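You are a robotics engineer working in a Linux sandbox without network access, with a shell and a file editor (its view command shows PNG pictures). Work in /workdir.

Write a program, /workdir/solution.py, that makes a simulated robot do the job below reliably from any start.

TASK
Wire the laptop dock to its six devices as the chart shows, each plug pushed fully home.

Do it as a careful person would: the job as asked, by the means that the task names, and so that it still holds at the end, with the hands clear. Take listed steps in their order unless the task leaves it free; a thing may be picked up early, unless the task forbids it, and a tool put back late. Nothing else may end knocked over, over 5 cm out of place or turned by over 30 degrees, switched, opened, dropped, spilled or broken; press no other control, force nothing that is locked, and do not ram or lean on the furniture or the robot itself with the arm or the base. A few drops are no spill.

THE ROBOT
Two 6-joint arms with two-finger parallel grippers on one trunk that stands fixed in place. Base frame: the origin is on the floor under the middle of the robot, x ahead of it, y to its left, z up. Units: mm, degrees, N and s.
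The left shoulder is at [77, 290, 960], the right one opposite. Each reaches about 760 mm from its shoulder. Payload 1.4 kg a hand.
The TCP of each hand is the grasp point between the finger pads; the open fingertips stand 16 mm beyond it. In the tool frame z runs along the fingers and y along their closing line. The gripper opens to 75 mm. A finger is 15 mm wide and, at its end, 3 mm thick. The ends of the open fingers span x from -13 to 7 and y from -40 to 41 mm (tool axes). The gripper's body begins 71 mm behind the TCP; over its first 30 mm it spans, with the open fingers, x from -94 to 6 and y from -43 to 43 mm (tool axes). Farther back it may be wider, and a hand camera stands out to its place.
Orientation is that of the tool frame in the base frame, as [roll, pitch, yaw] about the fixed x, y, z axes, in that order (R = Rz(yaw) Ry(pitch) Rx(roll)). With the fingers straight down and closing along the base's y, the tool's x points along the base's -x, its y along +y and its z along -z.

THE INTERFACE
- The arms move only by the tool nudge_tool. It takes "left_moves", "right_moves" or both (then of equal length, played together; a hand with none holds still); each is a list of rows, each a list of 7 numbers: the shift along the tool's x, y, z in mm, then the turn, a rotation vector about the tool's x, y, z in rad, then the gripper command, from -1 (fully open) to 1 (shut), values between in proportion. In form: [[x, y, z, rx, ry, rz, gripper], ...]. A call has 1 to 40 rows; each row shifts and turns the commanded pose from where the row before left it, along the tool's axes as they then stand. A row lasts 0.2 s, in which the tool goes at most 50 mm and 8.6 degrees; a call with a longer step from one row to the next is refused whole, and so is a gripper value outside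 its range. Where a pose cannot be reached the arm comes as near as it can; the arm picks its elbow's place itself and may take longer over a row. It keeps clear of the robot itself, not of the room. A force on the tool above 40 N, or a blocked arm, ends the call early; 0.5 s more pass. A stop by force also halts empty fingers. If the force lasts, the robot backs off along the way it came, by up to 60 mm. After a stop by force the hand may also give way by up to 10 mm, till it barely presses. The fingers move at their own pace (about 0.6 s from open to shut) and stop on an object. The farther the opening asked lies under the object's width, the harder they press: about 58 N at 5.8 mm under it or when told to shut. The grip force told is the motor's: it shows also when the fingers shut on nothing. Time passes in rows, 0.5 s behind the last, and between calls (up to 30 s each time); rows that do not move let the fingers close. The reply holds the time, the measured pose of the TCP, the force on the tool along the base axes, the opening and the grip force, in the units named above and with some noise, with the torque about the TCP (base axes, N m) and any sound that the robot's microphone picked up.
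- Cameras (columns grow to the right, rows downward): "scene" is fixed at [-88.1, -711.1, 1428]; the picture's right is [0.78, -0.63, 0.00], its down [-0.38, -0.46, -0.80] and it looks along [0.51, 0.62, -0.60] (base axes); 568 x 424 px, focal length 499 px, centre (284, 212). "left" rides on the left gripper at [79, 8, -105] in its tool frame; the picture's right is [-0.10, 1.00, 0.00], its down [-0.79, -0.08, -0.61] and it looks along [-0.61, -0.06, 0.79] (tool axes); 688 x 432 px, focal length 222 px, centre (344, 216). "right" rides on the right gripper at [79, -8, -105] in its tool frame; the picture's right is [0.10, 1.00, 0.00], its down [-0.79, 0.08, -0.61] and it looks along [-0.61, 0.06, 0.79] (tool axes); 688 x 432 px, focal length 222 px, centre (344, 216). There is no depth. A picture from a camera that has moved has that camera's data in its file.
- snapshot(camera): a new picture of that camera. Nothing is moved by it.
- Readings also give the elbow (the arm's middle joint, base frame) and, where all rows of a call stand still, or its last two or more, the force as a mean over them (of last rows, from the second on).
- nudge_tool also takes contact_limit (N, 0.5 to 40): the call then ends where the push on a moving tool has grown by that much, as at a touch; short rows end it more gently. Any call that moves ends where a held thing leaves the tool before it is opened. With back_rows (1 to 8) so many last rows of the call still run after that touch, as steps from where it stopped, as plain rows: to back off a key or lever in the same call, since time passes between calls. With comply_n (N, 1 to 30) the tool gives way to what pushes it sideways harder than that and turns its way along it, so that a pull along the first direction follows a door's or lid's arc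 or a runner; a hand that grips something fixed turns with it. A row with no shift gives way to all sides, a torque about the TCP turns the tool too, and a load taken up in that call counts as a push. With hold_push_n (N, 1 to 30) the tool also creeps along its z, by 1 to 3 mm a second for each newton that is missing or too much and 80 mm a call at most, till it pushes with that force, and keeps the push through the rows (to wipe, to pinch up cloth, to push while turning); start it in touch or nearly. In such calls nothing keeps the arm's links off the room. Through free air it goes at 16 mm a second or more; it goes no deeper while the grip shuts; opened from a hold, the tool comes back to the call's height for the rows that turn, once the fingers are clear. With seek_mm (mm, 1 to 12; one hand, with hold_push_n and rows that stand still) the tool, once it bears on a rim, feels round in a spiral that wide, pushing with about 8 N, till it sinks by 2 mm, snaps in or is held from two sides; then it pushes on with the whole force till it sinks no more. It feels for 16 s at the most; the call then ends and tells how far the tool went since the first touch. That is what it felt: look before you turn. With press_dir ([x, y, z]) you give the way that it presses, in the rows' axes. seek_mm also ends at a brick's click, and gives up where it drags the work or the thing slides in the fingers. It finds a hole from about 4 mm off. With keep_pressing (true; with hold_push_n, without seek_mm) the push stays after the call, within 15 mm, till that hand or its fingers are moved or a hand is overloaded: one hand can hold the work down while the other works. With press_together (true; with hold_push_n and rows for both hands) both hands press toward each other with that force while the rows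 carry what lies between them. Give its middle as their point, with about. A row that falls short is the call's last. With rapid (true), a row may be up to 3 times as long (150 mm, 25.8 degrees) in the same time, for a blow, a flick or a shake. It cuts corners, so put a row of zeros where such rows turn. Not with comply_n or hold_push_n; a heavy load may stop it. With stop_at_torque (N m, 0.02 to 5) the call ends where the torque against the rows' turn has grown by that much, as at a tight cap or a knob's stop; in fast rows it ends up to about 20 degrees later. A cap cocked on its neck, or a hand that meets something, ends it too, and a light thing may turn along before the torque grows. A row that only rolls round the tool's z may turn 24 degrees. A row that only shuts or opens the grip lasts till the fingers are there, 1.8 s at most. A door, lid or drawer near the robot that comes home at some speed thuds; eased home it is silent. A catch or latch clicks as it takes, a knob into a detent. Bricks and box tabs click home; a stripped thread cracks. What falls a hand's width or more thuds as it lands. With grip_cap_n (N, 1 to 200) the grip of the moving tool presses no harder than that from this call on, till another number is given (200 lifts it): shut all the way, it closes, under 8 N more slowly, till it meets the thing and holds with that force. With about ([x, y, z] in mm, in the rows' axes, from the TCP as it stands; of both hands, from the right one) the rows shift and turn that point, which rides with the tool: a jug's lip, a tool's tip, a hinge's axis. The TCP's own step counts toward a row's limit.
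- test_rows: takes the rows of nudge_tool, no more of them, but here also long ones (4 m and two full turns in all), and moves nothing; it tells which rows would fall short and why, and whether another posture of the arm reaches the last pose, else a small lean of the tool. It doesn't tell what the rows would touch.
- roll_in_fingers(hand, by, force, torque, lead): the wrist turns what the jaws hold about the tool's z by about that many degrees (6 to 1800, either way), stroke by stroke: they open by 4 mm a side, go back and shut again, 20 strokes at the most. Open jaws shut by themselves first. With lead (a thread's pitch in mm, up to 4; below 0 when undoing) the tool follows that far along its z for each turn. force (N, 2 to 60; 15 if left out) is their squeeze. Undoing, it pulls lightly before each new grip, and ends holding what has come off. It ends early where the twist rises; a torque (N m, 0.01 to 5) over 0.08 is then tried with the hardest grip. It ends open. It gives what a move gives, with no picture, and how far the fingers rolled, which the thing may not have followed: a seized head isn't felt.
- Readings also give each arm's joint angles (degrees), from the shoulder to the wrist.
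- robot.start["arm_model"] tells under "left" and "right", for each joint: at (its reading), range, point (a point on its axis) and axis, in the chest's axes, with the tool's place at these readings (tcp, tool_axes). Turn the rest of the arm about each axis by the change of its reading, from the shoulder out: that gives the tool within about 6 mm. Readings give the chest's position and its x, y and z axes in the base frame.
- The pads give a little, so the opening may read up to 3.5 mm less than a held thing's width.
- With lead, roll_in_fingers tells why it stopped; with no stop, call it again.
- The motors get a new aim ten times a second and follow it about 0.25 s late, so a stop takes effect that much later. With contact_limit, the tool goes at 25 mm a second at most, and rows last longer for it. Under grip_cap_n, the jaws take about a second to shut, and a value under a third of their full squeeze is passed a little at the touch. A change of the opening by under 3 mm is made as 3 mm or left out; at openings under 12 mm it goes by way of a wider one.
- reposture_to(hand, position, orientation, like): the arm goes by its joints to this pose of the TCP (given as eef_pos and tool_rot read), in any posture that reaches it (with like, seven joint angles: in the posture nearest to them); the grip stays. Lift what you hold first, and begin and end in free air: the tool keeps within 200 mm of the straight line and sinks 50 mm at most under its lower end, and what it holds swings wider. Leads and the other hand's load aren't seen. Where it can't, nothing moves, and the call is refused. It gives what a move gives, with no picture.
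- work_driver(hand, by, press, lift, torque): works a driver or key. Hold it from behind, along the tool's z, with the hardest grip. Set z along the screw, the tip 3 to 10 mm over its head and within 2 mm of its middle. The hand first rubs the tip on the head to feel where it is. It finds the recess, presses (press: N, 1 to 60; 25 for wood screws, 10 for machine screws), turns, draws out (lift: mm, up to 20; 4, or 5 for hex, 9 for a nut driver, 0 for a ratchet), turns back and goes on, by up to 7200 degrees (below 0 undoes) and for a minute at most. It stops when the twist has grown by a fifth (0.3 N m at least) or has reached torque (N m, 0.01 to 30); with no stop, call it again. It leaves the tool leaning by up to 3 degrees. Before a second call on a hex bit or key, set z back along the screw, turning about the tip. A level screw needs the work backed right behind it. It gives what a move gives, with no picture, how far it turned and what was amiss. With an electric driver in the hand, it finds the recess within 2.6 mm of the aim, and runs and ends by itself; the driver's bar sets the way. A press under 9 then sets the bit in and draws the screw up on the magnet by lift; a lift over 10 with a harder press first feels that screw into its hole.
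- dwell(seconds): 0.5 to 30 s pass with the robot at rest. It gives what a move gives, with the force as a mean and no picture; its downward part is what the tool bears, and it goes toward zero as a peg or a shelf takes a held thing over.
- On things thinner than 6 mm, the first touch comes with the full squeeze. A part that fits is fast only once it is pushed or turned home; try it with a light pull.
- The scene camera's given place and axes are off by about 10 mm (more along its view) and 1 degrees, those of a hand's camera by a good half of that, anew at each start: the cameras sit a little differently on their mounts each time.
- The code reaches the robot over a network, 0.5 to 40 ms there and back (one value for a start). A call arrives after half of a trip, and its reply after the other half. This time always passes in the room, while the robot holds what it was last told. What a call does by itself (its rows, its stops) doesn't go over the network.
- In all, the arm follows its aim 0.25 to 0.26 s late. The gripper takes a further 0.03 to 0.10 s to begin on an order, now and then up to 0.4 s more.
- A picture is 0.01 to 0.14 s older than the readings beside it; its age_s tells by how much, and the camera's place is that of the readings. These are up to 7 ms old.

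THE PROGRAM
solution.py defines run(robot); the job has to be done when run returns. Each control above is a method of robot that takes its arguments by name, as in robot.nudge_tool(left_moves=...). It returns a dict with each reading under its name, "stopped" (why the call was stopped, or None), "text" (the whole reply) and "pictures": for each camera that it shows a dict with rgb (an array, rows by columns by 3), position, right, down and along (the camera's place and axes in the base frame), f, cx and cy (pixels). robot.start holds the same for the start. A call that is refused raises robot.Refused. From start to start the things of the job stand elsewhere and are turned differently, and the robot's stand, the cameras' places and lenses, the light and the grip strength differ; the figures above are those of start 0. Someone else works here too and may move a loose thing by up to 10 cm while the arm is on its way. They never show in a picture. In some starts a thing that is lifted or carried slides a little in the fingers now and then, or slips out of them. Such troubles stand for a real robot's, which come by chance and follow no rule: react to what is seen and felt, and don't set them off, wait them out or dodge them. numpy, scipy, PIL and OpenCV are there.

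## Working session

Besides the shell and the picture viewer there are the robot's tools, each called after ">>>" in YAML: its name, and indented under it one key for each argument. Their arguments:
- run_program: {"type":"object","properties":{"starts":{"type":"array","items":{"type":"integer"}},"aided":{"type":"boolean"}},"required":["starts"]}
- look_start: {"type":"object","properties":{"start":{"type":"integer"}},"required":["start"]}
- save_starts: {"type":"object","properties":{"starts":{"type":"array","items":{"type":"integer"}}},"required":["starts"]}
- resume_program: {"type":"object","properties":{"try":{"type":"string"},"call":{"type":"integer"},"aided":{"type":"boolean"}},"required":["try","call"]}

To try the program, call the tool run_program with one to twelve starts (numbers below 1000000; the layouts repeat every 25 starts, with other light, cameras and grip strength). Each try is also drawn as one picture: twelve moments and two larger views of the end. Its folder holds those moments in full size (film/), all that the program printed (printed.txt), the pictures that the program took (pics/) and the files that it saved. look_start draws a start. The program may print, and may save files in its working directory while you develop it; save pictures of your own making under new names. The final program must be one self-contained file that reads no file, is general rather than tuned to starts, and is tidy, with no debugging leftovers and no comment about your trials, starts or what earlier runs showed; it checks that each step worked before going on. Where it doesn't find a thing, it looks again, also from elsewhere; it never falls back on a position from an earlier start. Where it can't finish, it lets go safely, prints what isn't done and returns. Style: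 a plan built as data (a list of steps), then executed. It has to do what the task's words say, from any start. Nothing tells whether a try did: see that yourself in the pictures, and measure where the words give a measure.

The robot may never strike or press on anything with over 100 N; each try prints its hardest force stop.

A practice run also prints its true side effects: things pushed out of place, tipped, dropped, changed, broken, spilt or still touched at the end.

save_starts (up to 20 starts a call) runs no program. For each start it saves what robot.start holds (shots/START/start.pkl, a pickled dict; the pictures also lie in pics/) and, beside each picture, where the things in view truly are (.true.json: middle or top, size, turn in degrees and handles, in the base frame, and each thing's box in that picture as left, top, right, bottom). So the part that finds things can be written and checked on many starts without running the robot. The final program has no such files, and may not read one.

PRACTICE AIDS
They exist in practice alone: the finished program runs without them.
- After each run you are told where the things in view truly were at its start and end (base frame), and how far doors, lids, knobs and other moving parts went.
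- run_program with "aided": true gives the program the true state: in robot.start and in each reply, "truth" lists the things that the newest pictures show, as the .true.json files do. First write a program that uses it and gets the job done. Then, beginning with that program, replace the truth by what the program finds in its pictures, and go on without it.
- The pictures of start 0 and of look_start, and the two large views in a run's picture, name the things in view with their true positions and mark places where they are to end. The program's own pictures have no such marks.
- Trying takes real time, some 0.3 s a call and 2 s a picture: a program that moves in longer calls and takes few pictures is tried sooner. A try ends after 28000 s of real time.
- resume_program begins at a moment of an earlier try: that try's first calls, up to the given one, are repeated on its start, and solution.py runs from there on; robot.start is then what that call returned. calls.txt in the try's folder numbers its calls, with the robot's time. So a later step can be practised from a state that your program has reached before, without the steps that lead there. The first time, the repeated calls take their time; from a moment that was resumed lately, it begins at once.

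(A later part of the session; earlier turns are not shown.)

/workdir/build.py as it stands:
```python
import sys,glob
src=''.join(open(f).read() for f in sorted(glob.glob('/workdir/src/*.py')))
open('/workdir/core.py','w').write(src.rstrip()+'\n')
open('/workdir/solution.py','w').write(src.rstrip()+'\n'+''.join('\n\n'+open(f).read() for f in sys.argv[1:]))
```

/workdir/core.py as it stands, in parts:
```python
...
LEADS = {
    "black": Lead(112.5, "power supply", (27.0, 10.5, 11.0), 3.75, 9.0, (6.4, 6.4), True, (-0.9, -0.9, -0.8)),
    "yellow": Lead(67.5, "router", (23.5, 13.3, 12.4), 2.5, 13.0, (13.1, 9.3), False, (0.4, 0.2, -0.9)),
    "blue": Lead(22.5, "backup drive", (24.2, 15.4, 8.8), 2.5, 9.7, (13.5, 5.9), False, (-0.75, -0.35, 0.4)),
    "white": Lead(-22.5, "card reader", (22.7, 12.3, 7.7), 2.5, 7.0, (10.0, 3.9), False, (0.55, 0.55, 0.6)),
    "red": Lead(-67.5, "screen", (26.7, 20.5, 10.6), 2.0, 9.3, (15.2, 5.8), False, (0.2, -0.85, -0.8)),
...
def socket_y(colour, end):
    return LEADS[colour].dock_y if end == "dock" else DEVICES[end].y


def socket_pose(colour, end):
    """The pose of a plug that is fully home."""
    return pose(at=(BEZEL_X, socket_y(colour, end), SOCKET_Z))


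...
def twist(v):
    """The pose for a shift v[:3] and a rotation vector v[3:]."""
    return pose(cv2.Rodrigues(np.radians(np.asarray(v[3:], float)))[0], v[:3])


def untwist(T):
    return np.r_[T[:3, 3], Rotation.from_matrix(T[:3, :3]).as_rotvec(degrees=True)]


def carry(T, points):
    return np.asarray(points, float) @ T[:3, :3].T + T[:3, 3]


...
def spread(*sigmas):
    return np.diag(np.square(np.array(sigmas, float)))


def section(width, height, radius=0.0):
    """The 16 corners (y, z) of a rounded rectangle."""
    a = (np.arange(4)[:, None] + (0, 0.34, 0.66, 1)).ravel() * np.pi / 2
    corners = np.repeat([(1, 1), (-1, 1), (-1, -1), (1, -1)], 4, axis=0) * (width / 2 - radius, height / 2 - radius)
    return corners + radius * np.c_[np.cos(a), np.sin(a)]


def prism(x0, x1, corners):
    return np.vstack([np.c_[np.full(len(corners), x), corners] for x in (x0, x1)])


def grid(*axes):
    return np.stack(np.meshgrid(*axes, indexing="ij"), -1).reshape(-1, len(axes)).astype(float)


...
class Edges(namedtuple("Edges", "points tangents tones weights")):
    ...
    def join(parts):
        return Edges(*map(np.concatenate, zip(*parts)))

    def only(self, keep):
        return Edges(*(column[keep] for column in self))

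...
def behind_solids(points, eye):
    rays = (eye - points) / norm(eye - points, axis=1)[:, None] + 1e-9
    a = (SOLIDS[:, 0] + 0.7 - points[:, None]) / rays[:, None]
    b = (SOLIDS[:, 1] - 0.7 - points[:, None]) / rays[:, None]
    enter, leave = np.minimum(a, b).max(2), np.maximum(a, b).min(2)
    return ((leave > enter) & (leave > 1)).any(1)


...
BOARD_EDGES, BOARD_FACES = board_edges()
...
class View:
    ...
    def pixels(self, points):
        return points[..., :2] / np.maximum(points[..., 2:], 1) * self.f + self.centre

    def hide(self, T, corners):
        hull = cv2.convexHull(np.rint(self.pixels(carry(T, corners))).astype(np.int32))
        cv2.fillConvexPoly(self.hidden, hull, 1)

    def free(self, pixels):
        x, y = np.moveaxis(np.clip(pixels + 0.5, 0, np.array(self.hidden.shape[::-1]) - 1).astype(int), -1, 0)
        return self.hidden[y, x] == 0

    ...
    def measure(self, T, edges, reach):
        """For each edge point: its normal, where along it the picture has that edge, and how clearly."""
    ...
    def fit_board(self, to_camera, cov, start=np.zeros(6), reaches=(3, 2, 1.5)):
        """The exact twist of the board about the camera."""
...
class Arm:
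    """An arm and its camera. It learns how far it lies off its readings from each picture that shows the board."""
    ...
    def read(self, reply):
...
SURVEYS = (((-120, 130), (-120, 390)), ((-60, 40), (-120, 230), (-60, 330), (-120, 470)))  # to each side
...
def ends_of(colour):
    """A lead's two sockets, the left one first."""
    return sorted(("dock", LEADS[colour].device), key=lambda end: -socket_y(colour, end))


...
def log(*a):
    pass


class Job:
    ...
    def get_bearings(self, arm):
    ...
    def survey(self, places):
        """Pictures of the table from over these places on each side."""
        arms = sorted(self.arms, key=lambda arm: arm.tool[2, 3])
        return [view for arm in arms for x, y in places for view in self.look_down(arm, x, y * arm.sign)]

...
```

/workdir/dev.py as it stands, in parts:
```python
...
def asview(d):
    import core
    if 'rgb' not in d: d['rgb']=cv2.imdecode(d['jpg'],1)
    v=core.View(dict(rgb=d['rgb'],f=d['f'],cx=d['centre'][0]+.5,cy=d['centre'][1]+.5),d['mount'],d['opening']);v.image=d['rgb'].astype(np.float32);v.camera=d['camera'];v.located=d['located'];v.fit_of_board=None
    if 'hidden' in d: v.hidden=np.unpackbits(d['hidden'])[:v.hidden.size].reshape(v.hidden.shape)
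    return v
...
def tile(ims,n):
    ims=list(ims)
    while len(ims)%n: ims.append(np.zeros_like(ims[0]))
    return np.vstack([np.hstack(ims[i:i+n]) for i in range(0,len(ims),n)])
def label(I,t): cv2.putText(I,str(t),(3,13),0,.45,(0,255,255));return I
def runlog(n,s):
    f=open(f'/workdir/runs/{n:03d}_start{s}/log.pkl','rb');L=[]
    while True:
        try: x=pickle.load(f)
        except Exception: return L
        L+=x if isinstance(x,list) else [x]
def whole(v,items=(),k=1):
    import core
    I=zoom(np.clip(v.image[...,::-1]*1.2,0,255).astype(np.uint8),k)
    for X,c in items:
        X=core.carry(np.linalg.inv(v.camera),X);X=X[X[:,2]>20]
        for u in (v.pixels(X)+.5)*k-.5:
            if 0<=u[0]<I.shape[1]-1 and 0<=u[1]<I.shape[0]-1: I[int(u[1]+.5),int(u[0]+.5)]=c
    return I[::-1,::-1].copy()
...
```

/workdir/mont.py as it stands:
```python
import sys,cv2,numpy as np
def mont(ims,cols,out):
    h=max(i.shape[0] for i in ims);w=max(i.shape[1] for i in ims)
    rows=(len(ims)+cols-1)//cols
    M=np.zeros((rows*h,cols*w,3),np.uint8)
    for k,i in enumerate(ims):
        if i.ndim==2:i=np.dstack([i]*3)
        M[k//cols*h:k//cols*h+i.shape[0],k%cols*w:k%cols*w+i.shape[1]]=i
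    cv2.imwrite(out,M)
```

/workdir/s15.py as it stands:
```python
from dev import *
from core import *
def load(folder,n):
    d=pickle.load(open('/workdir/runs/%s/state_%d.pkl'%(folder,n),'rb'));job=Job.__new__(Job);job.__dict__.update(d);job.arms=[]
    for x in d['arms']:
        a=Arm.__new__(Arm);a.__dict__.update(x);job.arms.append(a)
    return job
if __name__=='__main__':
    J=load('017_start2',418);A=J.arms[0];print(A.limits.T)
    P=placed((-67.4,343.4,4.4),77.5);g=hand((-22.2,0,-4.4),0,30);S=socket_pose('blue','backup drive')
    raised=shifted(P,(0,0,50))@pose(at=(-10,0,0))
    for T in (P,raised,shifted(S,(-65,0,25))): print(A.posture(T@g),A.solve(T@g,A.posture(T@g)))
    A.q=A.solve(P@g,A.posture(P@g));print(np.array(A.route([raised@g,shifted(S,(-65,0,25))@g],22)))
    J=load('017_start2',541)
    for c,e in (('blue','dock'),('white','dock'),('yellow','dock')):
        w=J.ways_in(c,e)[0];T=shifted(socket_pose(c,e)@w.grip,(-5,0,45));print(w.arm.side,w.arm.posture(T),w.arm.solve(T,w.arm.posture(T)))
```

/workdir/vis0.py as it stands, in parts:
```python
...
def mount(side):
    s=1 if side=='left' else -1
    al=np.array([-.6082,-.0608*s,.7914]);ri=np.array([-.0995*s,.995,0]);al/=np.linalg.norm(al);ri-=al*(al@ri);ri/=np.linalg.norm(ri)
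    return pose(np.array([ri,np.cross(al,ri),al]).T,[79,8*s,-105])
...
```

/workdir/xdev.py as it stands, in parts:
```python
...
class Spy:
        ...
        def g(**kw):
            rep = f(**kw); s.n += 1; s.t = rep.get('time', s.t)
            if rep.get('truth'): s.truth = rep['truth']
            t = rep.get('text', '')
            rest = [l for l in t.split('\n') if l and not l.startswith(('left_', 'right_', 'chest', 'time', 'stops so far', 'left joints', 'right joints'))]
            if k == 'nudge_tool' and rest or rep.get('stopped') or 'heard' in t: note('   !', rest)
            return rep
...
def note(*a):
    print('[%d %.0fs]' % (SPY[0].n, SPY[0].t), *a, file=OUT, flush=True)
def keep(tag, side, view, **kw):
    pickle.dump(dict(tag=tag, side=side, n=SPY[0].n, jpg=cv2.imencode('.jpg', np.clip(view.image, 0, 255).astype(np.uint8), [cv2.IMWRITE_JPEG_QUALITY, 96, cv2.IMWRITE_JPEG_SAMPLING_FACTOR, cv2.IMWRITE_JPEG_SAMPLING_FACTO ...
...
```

View /workdir/v/a.png

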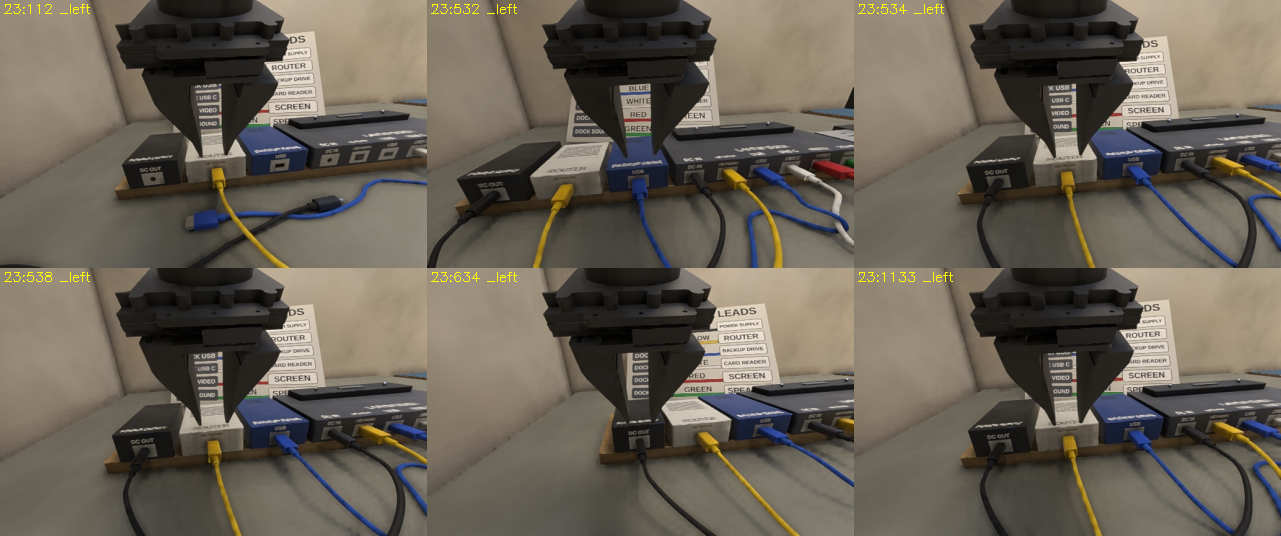

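```bash
cd /workdir && python3 - <<'E'
import glob,re,numpy as np
for d in sorted(glob.glob('runs/026_*'),key=lambda d:int(d.split('start')[1])):
    L=open(d+'/log.txt').read();o=d[9:]
    for tag in ('gap','sight','hand'):
        B=np.array([(float(a),float(b)) for a,b in re.findall(r'\] %s .*? board (\S+)/(\d+)'%tag,L)])
        o+='  %s n%d sh%s low%d cnt%d'%(tag,len(B),np.percentile(B[:,0],(0,10,50)).round(2),((B[:,0]<.62)|(B[:,1]<25)).sum(),np.percentile(B[:,1],5))
    print(o)
E
cat > x2.py <<'E'
from dev import *
from core import *
import sys
L=runlog(26,23);ims=[]
for n in (534,529):
    d=next(x for x in L if x['n']==n and x['tag']=='gap');v=asview(d)
    for c in LEADS:
        for e in ends_of(c):
            if c!=d['colour'] or abs(socket_y(c,e)-d['P'][1,3])>10:
                l,w,h=LEADS[c].body;v.hide(inv(v.camera)@socket_pose(c,e),prism(-l-12,0,section(w+3,h+3)))
    T=inv(v.camera);f=v.fit_board(T,spread(3,3,3,1,1,1),np.zeros(6),(6,4,3,2,1.5));print(f.share,f.count,f.twist,np.sqrt(np.diag(f.cov)))
    now=twist(f.twist)@T;eye,points=inv(now)[:3,3],carry(now,BOARD_EDGES.points)
    facing=((eye-BOARD_EDGES.points)*BOARD_FACES).sum(1)/norm(points,axis=1)
    seen=(points[:,2]>30)&(facing>.12)&v.free(v.pixels(points))&~behind_solids(BOARD_EDGES.points,eye)
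    E=BOARD_EDGES.only(seen);nr,tg,cl=v.measure(now,E,1.5);miss=(v.pixels(carry(now,E.points))*nr).sum(1)-tg;hit=(cl>.2)&(abs(miss)<.8)
    v.camera=inv(now);I=whole(v,[],2)[::-1,::-1].copy()
    for p,h in zip(v.pixels(carry(now,E.points)),hit): cv2.circle(I,tuple(np.rint((p+.5)*2-.5).astype(int)),1,(0,255,0) if h else (0,0,255),-1)
    ims.append(I[::-1,::-1][330:700,200:1376])
cv2.imwrite('v/a.png',np.vstack(ims))
E
python3 x2.py
```

```text
start1  gap n24 sh[0.75 0.77 0.82] low0 cnt102  sight n42 sh[0.   0.75 0.88] low3 cnt1  hand n14 sh[0.77 0.81 0.9 ] low0 cnt68
start3  gap n28 sh[0.77 0.79 0.84] low0 cnt107  sight n71 sh[0.   0.   0.85] low14 cnt0  hand n57 sh[0.84 0.85 0.89] low0 cnt103
start6  gap n26 sh[0.77 0.78 0.82] low0 cnt105  sight n44 sh[0.   0.76 0.86] low3 cnt4  hand n13 sh[0.8  0.85 0.88] low0 cnt87
start7  gap n24 sh[0.76 0.78 0.82] low0 cnt102  sight n45 sh[0.   0.82 0.86] low3 cnt8  hand n15 sh[0.84 0.84 0.88] low0 cnt127
start9  gap n30 sh[0.76 0.78 0.83] low0 cnt103  sight n42 sh[0.   0.75 0.87] low2 cnt28  hand n13 sh[0.77 0.82 0.91] low0 cnt99
start10  gap n24 sh[0.74 0.77 0.83] low0 cnt106  sight n42 sh[0.   0.75 0.86] low1 cnt38  hand n12 sh[0.8  0.82 0.85] low0 cnt81
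start11  gap n24 sh[0.76 0.77 0.83] low0 cnt105  sight n39 sh[0.   0.74 0.87] low2 cnt31  hand n13 sh[0.77 0.84 0.88] low0 cnt84
start15  gap n24 sh[0.75 0.79 0.84] low0 cnt102  sight n42 sh[0.   0.68 0.86] low4 cnt1  hand n14 sh[0.85 0.87 0.93] low0 cnt79
start16  gap n25 sh[0.72 0.74 0.82] low0 cnt101  sight n39 sh[0.   0.55 0.87] low7 cnt0  hand n14 sh[0.76 0.8  0.85] low0 cnt77
start17  gap n26 sh[0.72 0.74 0.8 ] low0 cnt98  sight n56 sh[0.45 0.64 0.83] low3 cnt29  hand n14 sh[0.73 0.77 0.84] low0 cnt99
start18  gap n24 sh[0.74 0.77 0.81] low0 cnt108  sight n40 sh[0.   0.   0.85] low5 cnt0  hand n15 sh[0.77 0.81 0.87] low0 cnt100
start23  gap n65 sh[0.5  0.52 0.67] low28 cnt86  sight n43 sh[0.   0.   0.81] low6 cnt0  hand n17 sh[0.7  0.73 0.89] low0 cnt86
0.283363883403212 45.03693430479407 [ 0.22  0.94 -2.5   0.1   0.17 -0.36] [0.75 1.68 0.63 0.56 0.17 0.1 ]
0.8505198606774865 197.0253258909142 [-0.29  0.87  0.22  0.26  0.06  0.04] [0.29 0.74 0.22 0.22 0.06 0.03]
```

View /workdir/v/a.png

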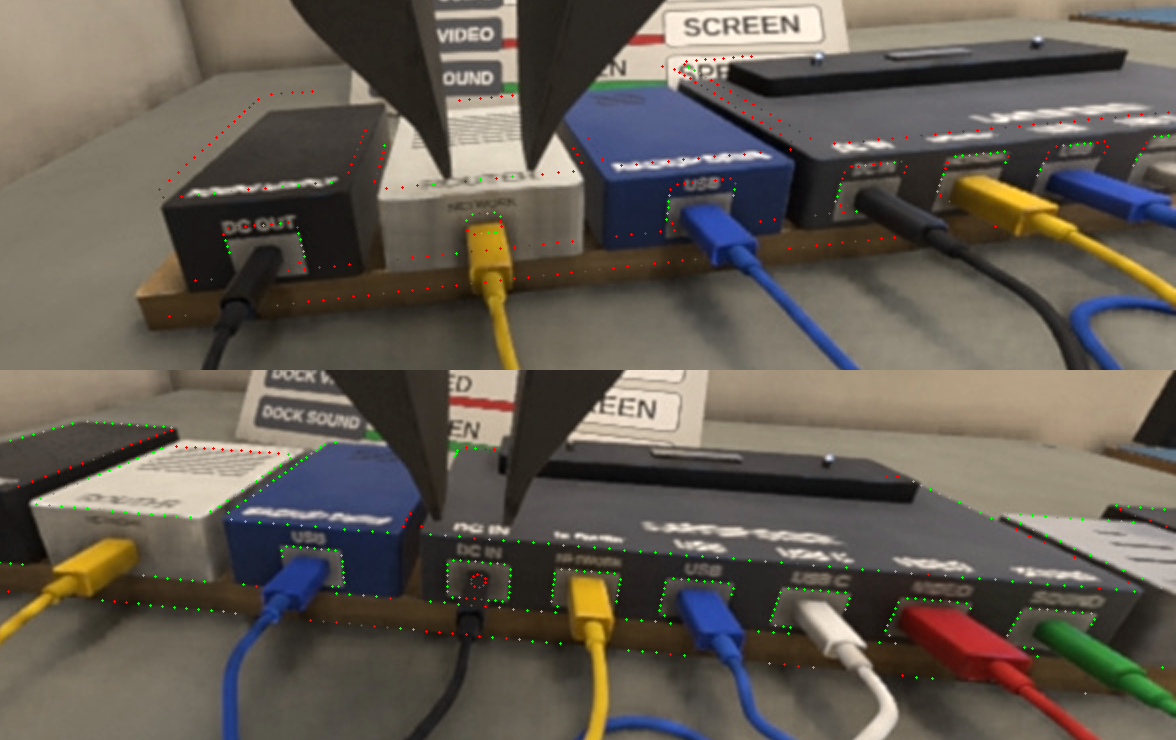

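```bash
cd /workdir && cat > x3.py <<'E'
from s15 import *
import glob,sys
f=sys.argv[1]
for n in sorted(int(g.split('_')[-1][:-4]) for g in glob.glob('runs/'+f+'/state_*.pkl'))[:18]:
    a=load(f,n).arms[int(sys.argv[2])];print(n,' '.join('%.1f'%x for x in a.errors),'|',' '.join('%.1f'%x for x in a.local))
E
python3 x3.py 026_start23 0; grep "survey" runs/026_start23/log.txt | head -18 | cut -d' ' -f1,4- | tr -d "'" | tr '\n' ' '; awk -F'[][ ]' '$2>=336 && $2<=360' runs/026_start23/log.txt | grep board | sed -E 's/\(.*\) share.*board/b/'
```

```text
25 1.7 1.9 0.1 3.1 -1.5 3.0 22.3 4.7 18.3 0.1 0.7 -0.1 -0.1 -0.1 -0.2 -2.6 -0.1 -0.0 | -1.3 -0.4 -1.2 0.4 -0.4 -0.2
47 1.4 1.3 -1.1 5.2 -1.9 3.1 25.8 3.8 18.9 0.3 1.3 -0.5 -0.0 -1.0 -0.2 -4.1 -0.2 -0.0 | -1.3 -0.5 -1.1 0.3 -0.4 0.0
89 1.1 0.8 -1.7 6.2 -2.1 2.8 26.7 2.8 16.9 0.3 1.5 -0.7 -0.0 -1.3 -0.2 -4.7 -0.2 -0.1 | -0.9 -0.7 -0.9 0.2 -0.4 0.1
121 1.2 -1.7 -0.6 6.3 0.2 3.1 29.1 -0.5 6.4 0.5 -0.5 0.1 1.3 1.7 0.1 -3.9 0.3 0.1 | 1.1 -1.6 0.3 0.4 0.2 0.2
152 1.2 -2.0 -0.6 6.6 0.2 3.0 29.1 -1.1 5.2 0.4 -0.4 0.2 1.3 1.7 0.0 -4.1 0.4 0.1 | 0.6 -1.7 -0.1 0.4 0.1 0.2
176 1.2 -2.0 -0.6 6.6 0.2 3.0 29.1 -1.1 5.2 0.4 -0.4 0.2 1.3 1.7 0.0 -4.1 0.4 0.1 | 0.6 -1.7 -0.1 0.4 0.1 0.2
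196 1.1 -2.3 -0.7 7.0 0.2 3.0 29.1 -1.6 3.7 0.2 -0.3 0.1 1.4 1.7 0.0 -4.4 0.4 0.1 | 0.3 -1.6 -0.3 0.4 -0.0 0.2
239 1.1 -2.6 -0.7 7.1 0.2 2.9 29.0 -2.1 2.6 0.1 -0.3 0.1 1.4 1.7 0.0 -4.5 0.4 0.1 | 0.3 -1.6 -0.3 0.4 -0.0 0.2
273 0.9 -2.7 -0.7 7.1 0.2 2.6 27.7 -2.6 2.8 -0.1 -0.4 0.0 1.4 1.7 0.1 -4.5 0.4 0.2 | 0.3 -1.0 -0.1 0.3 0.0 0.1
292 0.8 -2.7 -0.7 7.0 0.1 2.5 27.4 -3.6 2.1 -0.1 -0.4 -0.1 1.4 1.6 0.1 -4.4 0.4 0.2 | 1.0 -1.1 0.4 0.2 0.2 0.2
319 0.8 -2.8 -0.7 7.1 0.1 2.5 27.6 -3.8 1.8 -0.1 -0.3 -0.0 1.4 1.6 0.1 -4.5 0.4 0.2 | 0.3 -1.1 -0.1 0.2 0.0 0.2
336 0.7 -2.9 -0.7 7.0 0.1 2.5 27.5 -4.6 1.3 -0.2 -0.3 -0.0 1.4 1.6 0.1 -4.4 0.4 0.2 | 0.7 -0.6 0.4 0.1 0.2 0.0
367 0.6 -3.3 -0.2 6.8 -0.0 2.3 29.3 -5.1 1.1 0.3 0.7 0.2 1.3 1.8 -0.0 -4.4 0.5 0.4 | 1.4 -0.9 0.7 0.2 0.4 0.2
404 0.7 -3.4 -0.1 7.0 -0.0 2.3 29.6 -5.3 0.6 0.2 0.7 0.2 1.3 1.8 -0.1 -4.5 0.6 0.4 | 0.6 -0.9 0.1 0.2 0.1 0.2
426 0.7 -3.5 -0.1 7.2 -0.0 2.3 30.0 -5.3 0.2 0.2 0.7 0.2 1.3 1.8 -0.1 -4.6 0.6 0.4 | -0.0 -0.6 -0.2 0.2 -0.0 -0.0
456 0.7 -3.6 -0.0 7.3 -0.1 2.4 30.3 -5.2 -0.3 0.1 0.8 0.2 1.3 1.8 -0.1 -4.7 0.6 0.4 | -0.5 -0.6 -0.6 0.2 -0.2 -0.1
491 0.7 -3.7 -0.0 7.3 -0.1 2.3 30.5 -5.2 -0.7 0.1 0.8 0.2 1.3 1.8 -0.1 -4.8 0.6 0.4 | -0.3 -0.9 -0.5 0.2 -0.1 0.1
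536 0.7 -3.7 -0.0 7.3 -0.1 2.3 30.5 -5.2 -0.7 0.1 0.8 0.2 1.3 1.8 -0.1 -4.8 0.6 0.4 | -0.3 -0.9 -0.5 0.2 -0.1 0.1
[25 [0.95, 0.93, 0.69, 0.96] [47 [0.95, 0.94, 0.75, 0.96] [89 [0.96, 0.93, 0.78, 0.95] [121 [0.92, 0.91, 0.94, 0.93] [152 [0.96, 0.91, 0.81, 0.91] [196 [0.96, 0.90, 0.83, 0.93] [239 [0.94, 0.90, 0.92, 0.91] [273 [0.93, 0.92, 0.91, 0.90] [276 [0.56] [292 [0.87, 0.92, 0.93, 0.92] [319 [0.92, 0.90, 0.73, 0.91] [321 [0.46] [336 [0.84, 0.89, 0.92, 0.90] [367 [0.91, 0.77, 0.90, 0.91] [404 [0.91, 0.91, 0.73, 0.88] [426 [0.92, 0.89, 0.79, 0.88] [456 [0.90, 0.87, 0.83, 0.87] [491 [0.93, 0.84, 0.90, 0.86] [339 536s] sight blue b 0.78/96 [ 1.5 -1.5  1.6 -0.5 -0.2  0.5] open 35.4 
[341 539s] sight blue b 0.85/64 [ 1.2 -1.7  1.6 -0.1  0.2  0.4] open 28.4 
[343 541s] sight blue b 0.90/59 [ 0.  -1.   0.8  0.1  0.1  0.2] open 28.4 
[348 550s] hand blue b 0.70/116 [-2.6 -1.4 -0.6  0.4  0.1 -0.1] open 14.8 
[358 566s] gap blue b 0.75/170 [-2.5  0.  -1.4  0.5  0.  -0.1] open 23.8 
```

```bash
cd /workdir && cat > e17.py <<'E'
def experiment(robot):
    old = Arm.locate
    def locate(arm, view, least=0.62):
        q = arm.q.copy(); r = old(arm, view, least); b = view.fit_of_board
        keep('loc', arm.side, view, q=q, least=least)
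        note(arm.side, r, '%.2f/%.0f' % (b.share, b.count), b.twist, 'sd', np.sqrt(np.diag(b.cov)), 'E', arm.errors)
        return r
    Arm.locate = locate
    job = Job(robot)
    for arm in job.arms:
        m = arm.mount.copy(); job.get_bearings(arm); note('mount', untwist(inv(m) @ arm.mount))
    job.survey(SURVEYS[0])
E
python3 build.py xdev.py e17.py
```

```text
(no output)
```

>>> resume_program:
  try: "026_start23"
  call: 0

```text
refused: call: 1 to 1179 in that try
```

>>> run_program:
  starts: [23]
  aided: true

```text
start 23: the program ran to its end; ended at 34 s after 25 calls; force stops 0; side effects: none; picture: runs/027_start23/film.png
truly, at the start (base frame, mm): black lead middle [482.0, 153.0, 743.0]; black plug middle [486.0, 339.0, 745.0], turned 4.0 degrees; black plug middle [511.0, -33.0, 745.0], turned -176.0 degrees; yellow lead middle [468.0, -415.0, 743.0]; yellow plug middle [430.0, -230.0, 746.0], turned 12.0 degrees; yellow plug middle [506.0, -601.0, 746.0], turned -168.0 degrees; blue lead middle [516.0, -72.0, 743.0]; blue plug middle [509.0, 115.0, 744.0], turned 2.0 degrees; blue plug middle [523.0, -259.0, 744.0], turned -178.0 degrees; white lead middle [521.0, -319.0, 743.0]; white plug middle [512.0, -132.0, 744.0], turned 3.0 degrees; white plug middle [531.0, -506.0, 744.0], turned -177.0 degrees; red lead middle [384.0, 16.0, 743.0]; red plug middle [411.0, 201.0, 745.0], turned -8.0 degrees; red plug middle [358.0, -168.0, 745.0], turned 172.0 degrees; green lead middle [378.0, -464.0, 743.0]
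truly, at the end (base frame, mm): black lead middle [482.0, 153.0, 743.0]; black plug middle [486.0, 339.0, 745.0], turned 4.0 degrees; black plug middle [511.0, -33.0, 745.0], turned -176.0 degrees; yellow lead middle [468.0, -415.0, 743.0]; yellow plug middle [430.0, -230.0, 746.0], turned 12.0 degrees; yellow plug middle [506.0, -601.0, 746.0], turned -168.0 degrees; blue lead middle [516.0, -72.0, 743.0]; blue plug middle [509.0, 115.0, 744.0], turned 2.0 degrees; blue plug middle [523.0, -259.0, 744.0], turned -178.0 degrees; white lead middle [521.0, -319.0, 743.0]; white plug middle [512.0, -132.0, 744.0], turned 3.0 degrees; white plug middle [531.0, -506.0, 744.0], turned -177.0 degrees; red lead middle [384.0, 16.0, 743.0]; red plug middle [411.0, 201.0, 745.0], turned -8.0 degrees; red plug middle [358.0, -168.0, 745.0], turned 172.0 degrees; green lead middle [378.0, -464.0, 743.0]
```

```bash
cd /workdir && ls runs | tail -2; cut -c1-250 runs/027_start23/log.txt | tr -s ' '
```

```text
026_start9
027_start23
[3 2s] left True 0.94/176 [-147. 21.9 12. -5.9 -0.6 -0.6] sd [1.1 3.7 1.5 0.6 0.2 0.1] E [ -1.4 0.4 1. 4.1 -1.9 0.1 5.9 137. -5. 0. 0. 0. 0. 0.1 -0. -0.1 -0. -0. ]
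[3 2s] left True 0.94/175 [ 2.5 1.2 -6.9 -5.7 -0.6 -0.6] sd [1.2 4. 2.4 0.6 0.3 0.1] E [-0.4 0.5 0.7 4.2 -1.4 0.9 19.9 -9.5 -1.8 -0. -0. 0. -0. 0.1 -0. -0.1 -0. -0. ]
[5 5s] left True 0.92/69 [ 2.1 -3.3 1. -0.3 -0. 0. ] sd [0.9 1.3 1.1 0.3 0.3 0.2] E [-0.2 0.2 0.9 4.8 -1.5 1.2 24.2 -9.5 -0.8 0. -0. -0. 0. 0.1 -0. 0.1 -0.1 -0. ]
[7 9s] left False 0.00/0 [-0. -0. 0. 0. -0. 0.] sd [2.4 2.1 1.8 0.7 0.4 0.7] E [-0.2 0.2 0.9 4.8 -1.5 1.2 24.2 -9.5 -0.8 0. -0. -0. 0. 0.1 -0. 0.1 -0.1 -0. ]
[8 11s] mount [-0.7 7.8 6.1 0. -0. 0.3]
[11 14s] right True 0.93/305 [-144.6 2.8 11.6 0.8 1.8 -2.3] sd [0.5 2.3 0.5 0.4 0.1 0. ] E [ -1.4 0. -0. -1. -0.3 1.5 -30.2 142.5 -4.2 0. 0. 0. 0. -0. 0. -0. 0. 0. ]
[11 14s] right True 0.92/305 [ 3. 1.9 0.1 0.9 -1.3 -1. ] sd [0.6 2.4 0.5 0.4 0.1 0. ] E [ 0.2 -0.1 -0.1 -1.2 -1. -0.1 -2.6 -6.6 -1.9 0. -0. 0. -0. -0. -0. 0. 0. 0. ]
[13 16s] right True 0.98/253 [-9.8 -1.5 0.5 0.2 -0.3 0.3] sd [0.6 1.2 0.3 0.2 0.1 0.2] E [ 3.2 -0.7 0.3 0. -0.1 2.5 10.7 -18. -2.6 0.5 -0. -0.2 0. -0.1 0.1 0.1 -0. -0. ]
[15 20s] right True 0.95/151 [ 0.1 0.2 0.5 -0. 0.1 0. ] sd [0.8 1. 0.6 0.2 0.2 0.2] E [ 3.1 -0.7 0.3 -0.1 -0. 2.4 10.5 -18. -2.3 0.7 0.1 -0.3 0. -0.1 0.1 0.1 -0. -0. ]
[16 22s] mount [-6.1 1.5 -0.9 -0.1 -0. 0.1]
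[18 24s] right True 0.95/203 [ 0.7 -0.6 -1.7 0.2 0.2 -0.3] sd [0.6 1.3 0.3 0.2 0.1 0. ] E [ 3.3 -0.2 0.7 -1.1 -0.1 2.6 10.7 -19.3 1.8 0.5 -0.2 -0.6 0.1 -0.1 0.1 0.1 -0.1 -0.1]
[20 26s] right True 0.93/132 [-0.2 0. -0.4 -0. -0.1 -0.4] sd [0.8 1.6 1.6 0.3 0.2 0.1] E [ 3.2 -0.3 0.8 -1.1 -0.1 2.6 11.2 -18.9 2.9 0.5 -0.2 -0.6 0. -0.1 0.1 -0. -0.1 -0.1]
[23 31s] left True 0.74/55 [ 6.2 17. -6. -2.1 -2.4 -1.6] sd [1.9 2.2 3.1 0.4 0.3 0. ] E [ 2.5 1.9 1.4 2.5 -0.4 4.1 25.4 6.1 23.6 -0.2 0.5 -0. 0.1 0.2 -0.2 -2.6 -0. 0.1]
[25 34s] left True 0.96/134 [-2.1 -2.3 -0.9 0.8 1. 0.7] sd [0.9 1.6 1.6 0.3 0.2 0.1] E [ 1.4 1.8 0.7 2.7 -1.5 2.9 25. 3.1 22.6 0. 0.7 -0.3 0. -0.2 -0.2 -3.1 -0.1 0. ]
[25 34s] end
```

```bash
cd /workdir && cat > x4.py <<'E'
from dev import *
from core import *
L=[d for d in runlog(27,23) if d['tag']=='loc' and d['side']=='left'][1:];ims=[]
for d in L[1:]:
    v=asview(d);I=whole(v,[(BOARD_EDGES.points,(0,255,0))],1);ims.append(label(I,d['n']));print(d['n'],d['camera'][:3,3],d['q'])
cv2.imwrite('v/a.png',tile(ims,2))
E
python3 x4.py
```

```text
5 [-180.97  377.06  171.35] [  9.14  20.41 110.81  27.6  110.99  49.83]
7 [-173.49  533.14  166.45] [  1.48  18.86 114.41  22.01  74.73 -41.89]
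23 [-232.67  133.14  231.18] [45.03 57.1  38.2  74.   95.43 43.  ]
25 [-222.13  396.81  243.2 ] [14.9  20.87 99.91 47.13 92.41 13.41]
```

View /workdir/v/a.png

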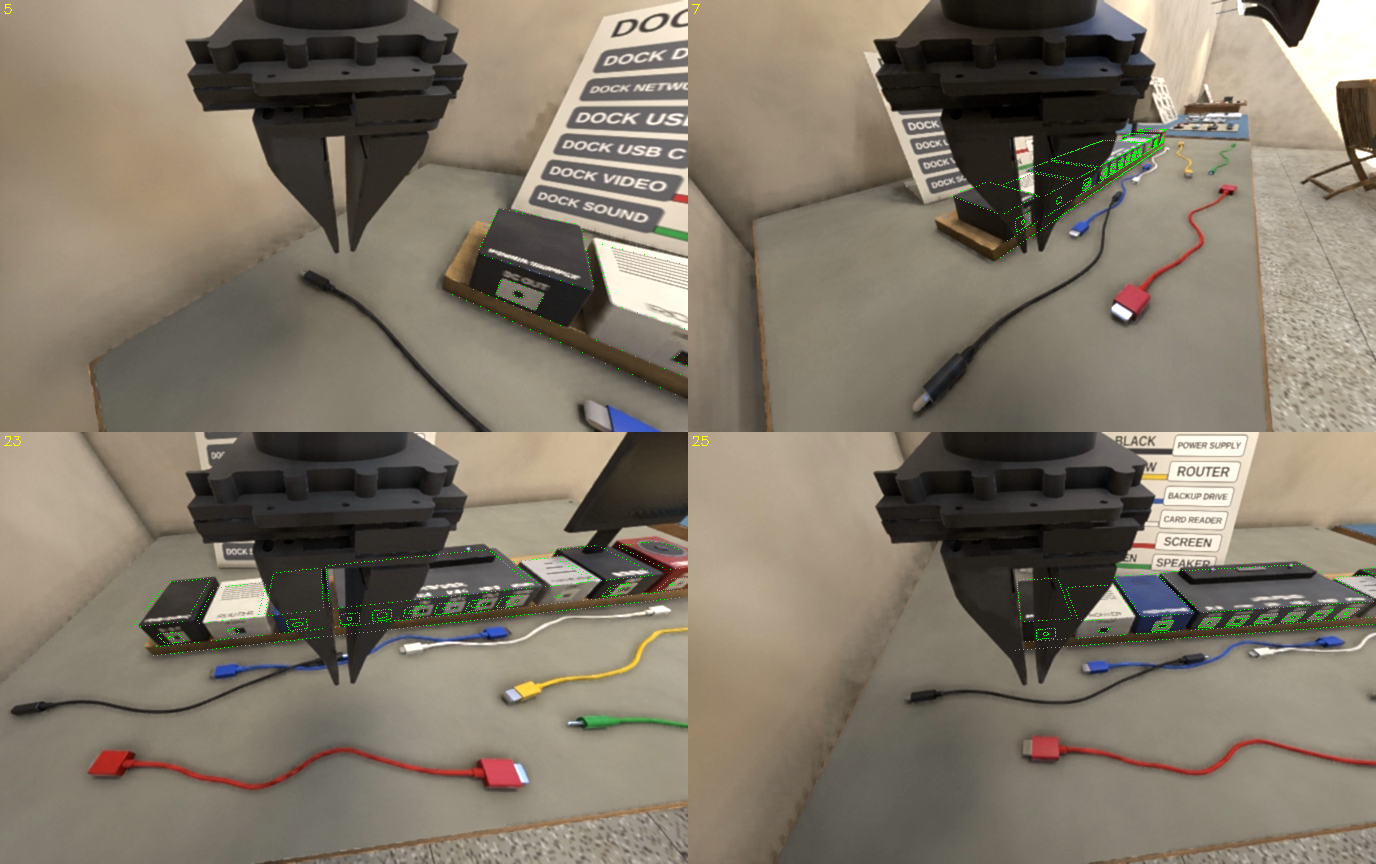

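```bash
cd /workdir && cat > x4.py <<'E'
from dev import *
from core import *
L=[d for d in runlog(27,23) if d['tag']=='loc' and d['side']=='left'][1:];ims=[]
for d in (L[3],L[4]):
    v=asview(d);T=inv(v.camera);st=np.zeros(6)
    for k in range(3):
        f=v.fit_board(T,spread(20,20,20,5,5,5),st,(4,3,2,1.5));st=f.twist;print(d['n'],'%.2f %.0f'%(f.share,f.count),f.twist,np.sqrt(np.diag(f.cov)),(v.camera@inv(twist(st)))[:3,3])
    I=whole(v,[],2)[::-1,::-1].copy();I[cv2.resize(v.hidden,None,fx=2,fy=2)>0]//=2
    for p in v.pixels(carry(T,BOARD_EDGES.points)): cv2.circle(I,tuple(np.rint((p+.5)*2-.5).astype(int)),1,(0,255,0),-1)
    ims.append(I[::-1,::-1][200:480,250:1376])
cv2.imwrite('v/a.png',np.vstack(ims))
E
python3 x4.py
```

```text
23 0.63 41 [-9.36  2.99  1.3   0.35  0.33 -0.04] [7.04 5.58 2.22 1.   0.64 0.08] [-234.75  142.82  230.61]
23 0.67 41 [-1.94 -2.3   1.63 -0.51 -0.38  0.05] [9.   6.05 2.33 1.04 0.75 0.08] [-231.84  134.85  234.03]
23 0.89 55 [-11.04  -2.76  -1.8   -0.66   0.19   0.  ] [3.69 4.64 1.48 0.83 0.33 0.05] [-228.28  143.75  232.19]
25 0.96 135 [-0.71  3.92  0.52  0.69 -0.01 -0.03] [1.04 3.86 4.31 0.68 0.42 0.07] [-225.25  397.83  240.87]
25 0.96 136 [-0.72  3.87  0.54  0.68 -0.01 -0.03] [1.04 3.86 4.31 0.68 0.42 0.07] [-225.23  397.84  240.93]
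25 0.96 136 [-0.72  3.91  0.57  0.69 -0.02 -0.03] [1.04 3.86 4.28 0.68 0.42 0.07] [-225.28  397.84  240.92]
```

View /workdir/v/a.png

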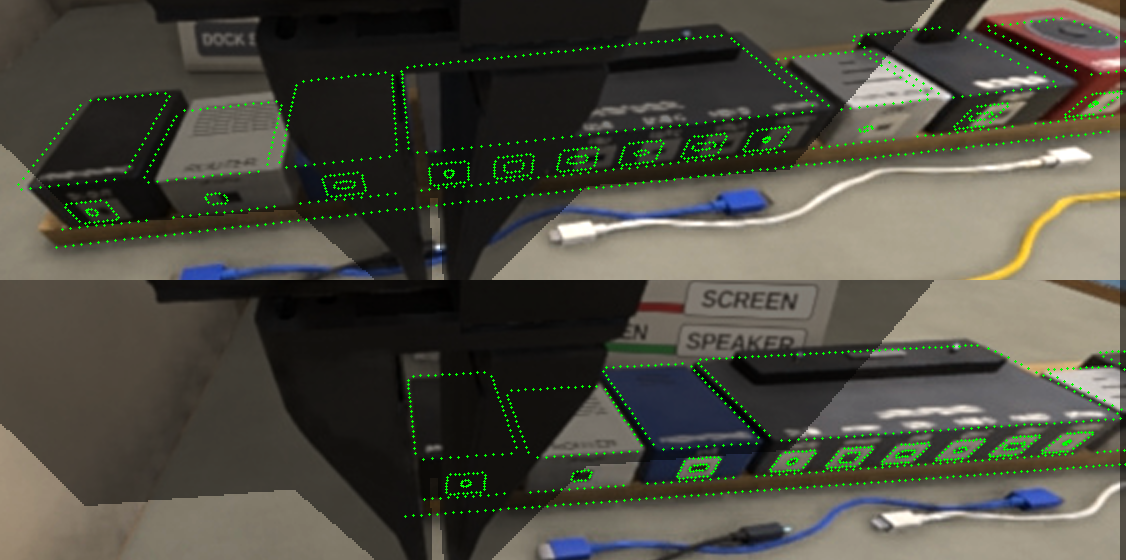

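```bash
cd /workdir && cat > x5.py <<'E'
from dev import *
from core import *
ims=[]
for st,tag,k in ((23,'survey',2),(11,'survey',0),(7,'gap',3),(17,'sight',0),(16,'sight',20),(3,'hand',5)):
    d=[d for d in runlog(26,st) if d['tag']==tag][k];d.pop('hidden',0);v=asview(d)
    I=whole(v,[],1)[::-1,::-1].copy();C,_=cv2.findContours(v.hidden,cv2.RETR_LIST,cv2.CHAIN_APPROX_NONE);cv2.drawContours(I,C,-1,(0,255,255))
    ims.append(label(cv2.resize(I[::-1,::-1][:300],None,fx=.7,fy=.7,interpolation=cv2.INTER_AREA),'%d %.0f'%(st,v.opening)));print(st,d['mount'][:3,3],v.f)
cv2.imwrite('v/a.png',tile(ims,3))
E
python3 x5.py
```

```text
23 [  69.63    6.71 -104.25] 221.5
11 [  80.86    4.22 -108.4 ] 221.5
7 [  84.29   -6.7  -110.72] 221.5
17 [  76.25    8.97 -102.01] 221.5
16 [ 73.94  -3.71 -98.71] 221.5
3 [ 71.57  -3.55 -96.19] 221.5
```

View /workdir/v/a.png

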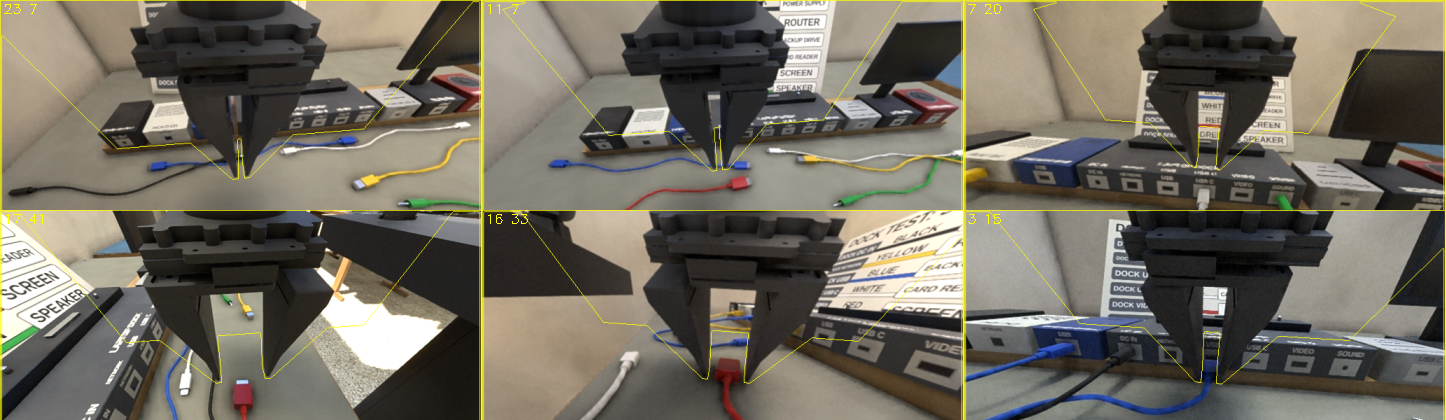

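```bash
cd /workdir && cat > x5.py <<'E'
from dev import *
from core import *
ims=[]
for st,tag,k in ((23,'survey',2),(11,'survey',0),(7,'gap',3),(17,'sight',0),(16,'sight',20),(3,'hand',5)):
    d=[d for d in runlog(26,st) if d['tag']==tag][k];d.pop('hidden',0);v=asview(d)
    I=np.clip(whole(v,[],1)[::-1,::-1]*1.5,0,255).astype(np.uint8).copy()
    finger = np.array([(6, -0.7, 17.5), (-9, -0.7, 17), (6, 4, 17.5), (-9, 4, 17), (-72, 0, -55), (-72, 20, -55),
                           (7, -0.7, -55), (7, 27, -55), (6, 30, -66)]) + (0, v.opening / 2, 0)
    for P,c in ((grid((7,-94),(-45,45),(-67,-125)),(0,255,255)),(finger,(0,255,0)),(finger*(1,-1,1),(0,255,0))):
        cv2.polylines(I,[cv2.convexHull(np.rint(v.pixels(carry(inv(v.mount),P))).astype(np.int32))],True,c)
    ims.append(label(I[::-1,::-1][:270,110:580].copy(),'%d %.0f'%(st,v.opening)))
cv2.imwrite('v/a.png',tile(ims,3))
E
python3 x5.py
```

```text
(no output)
```

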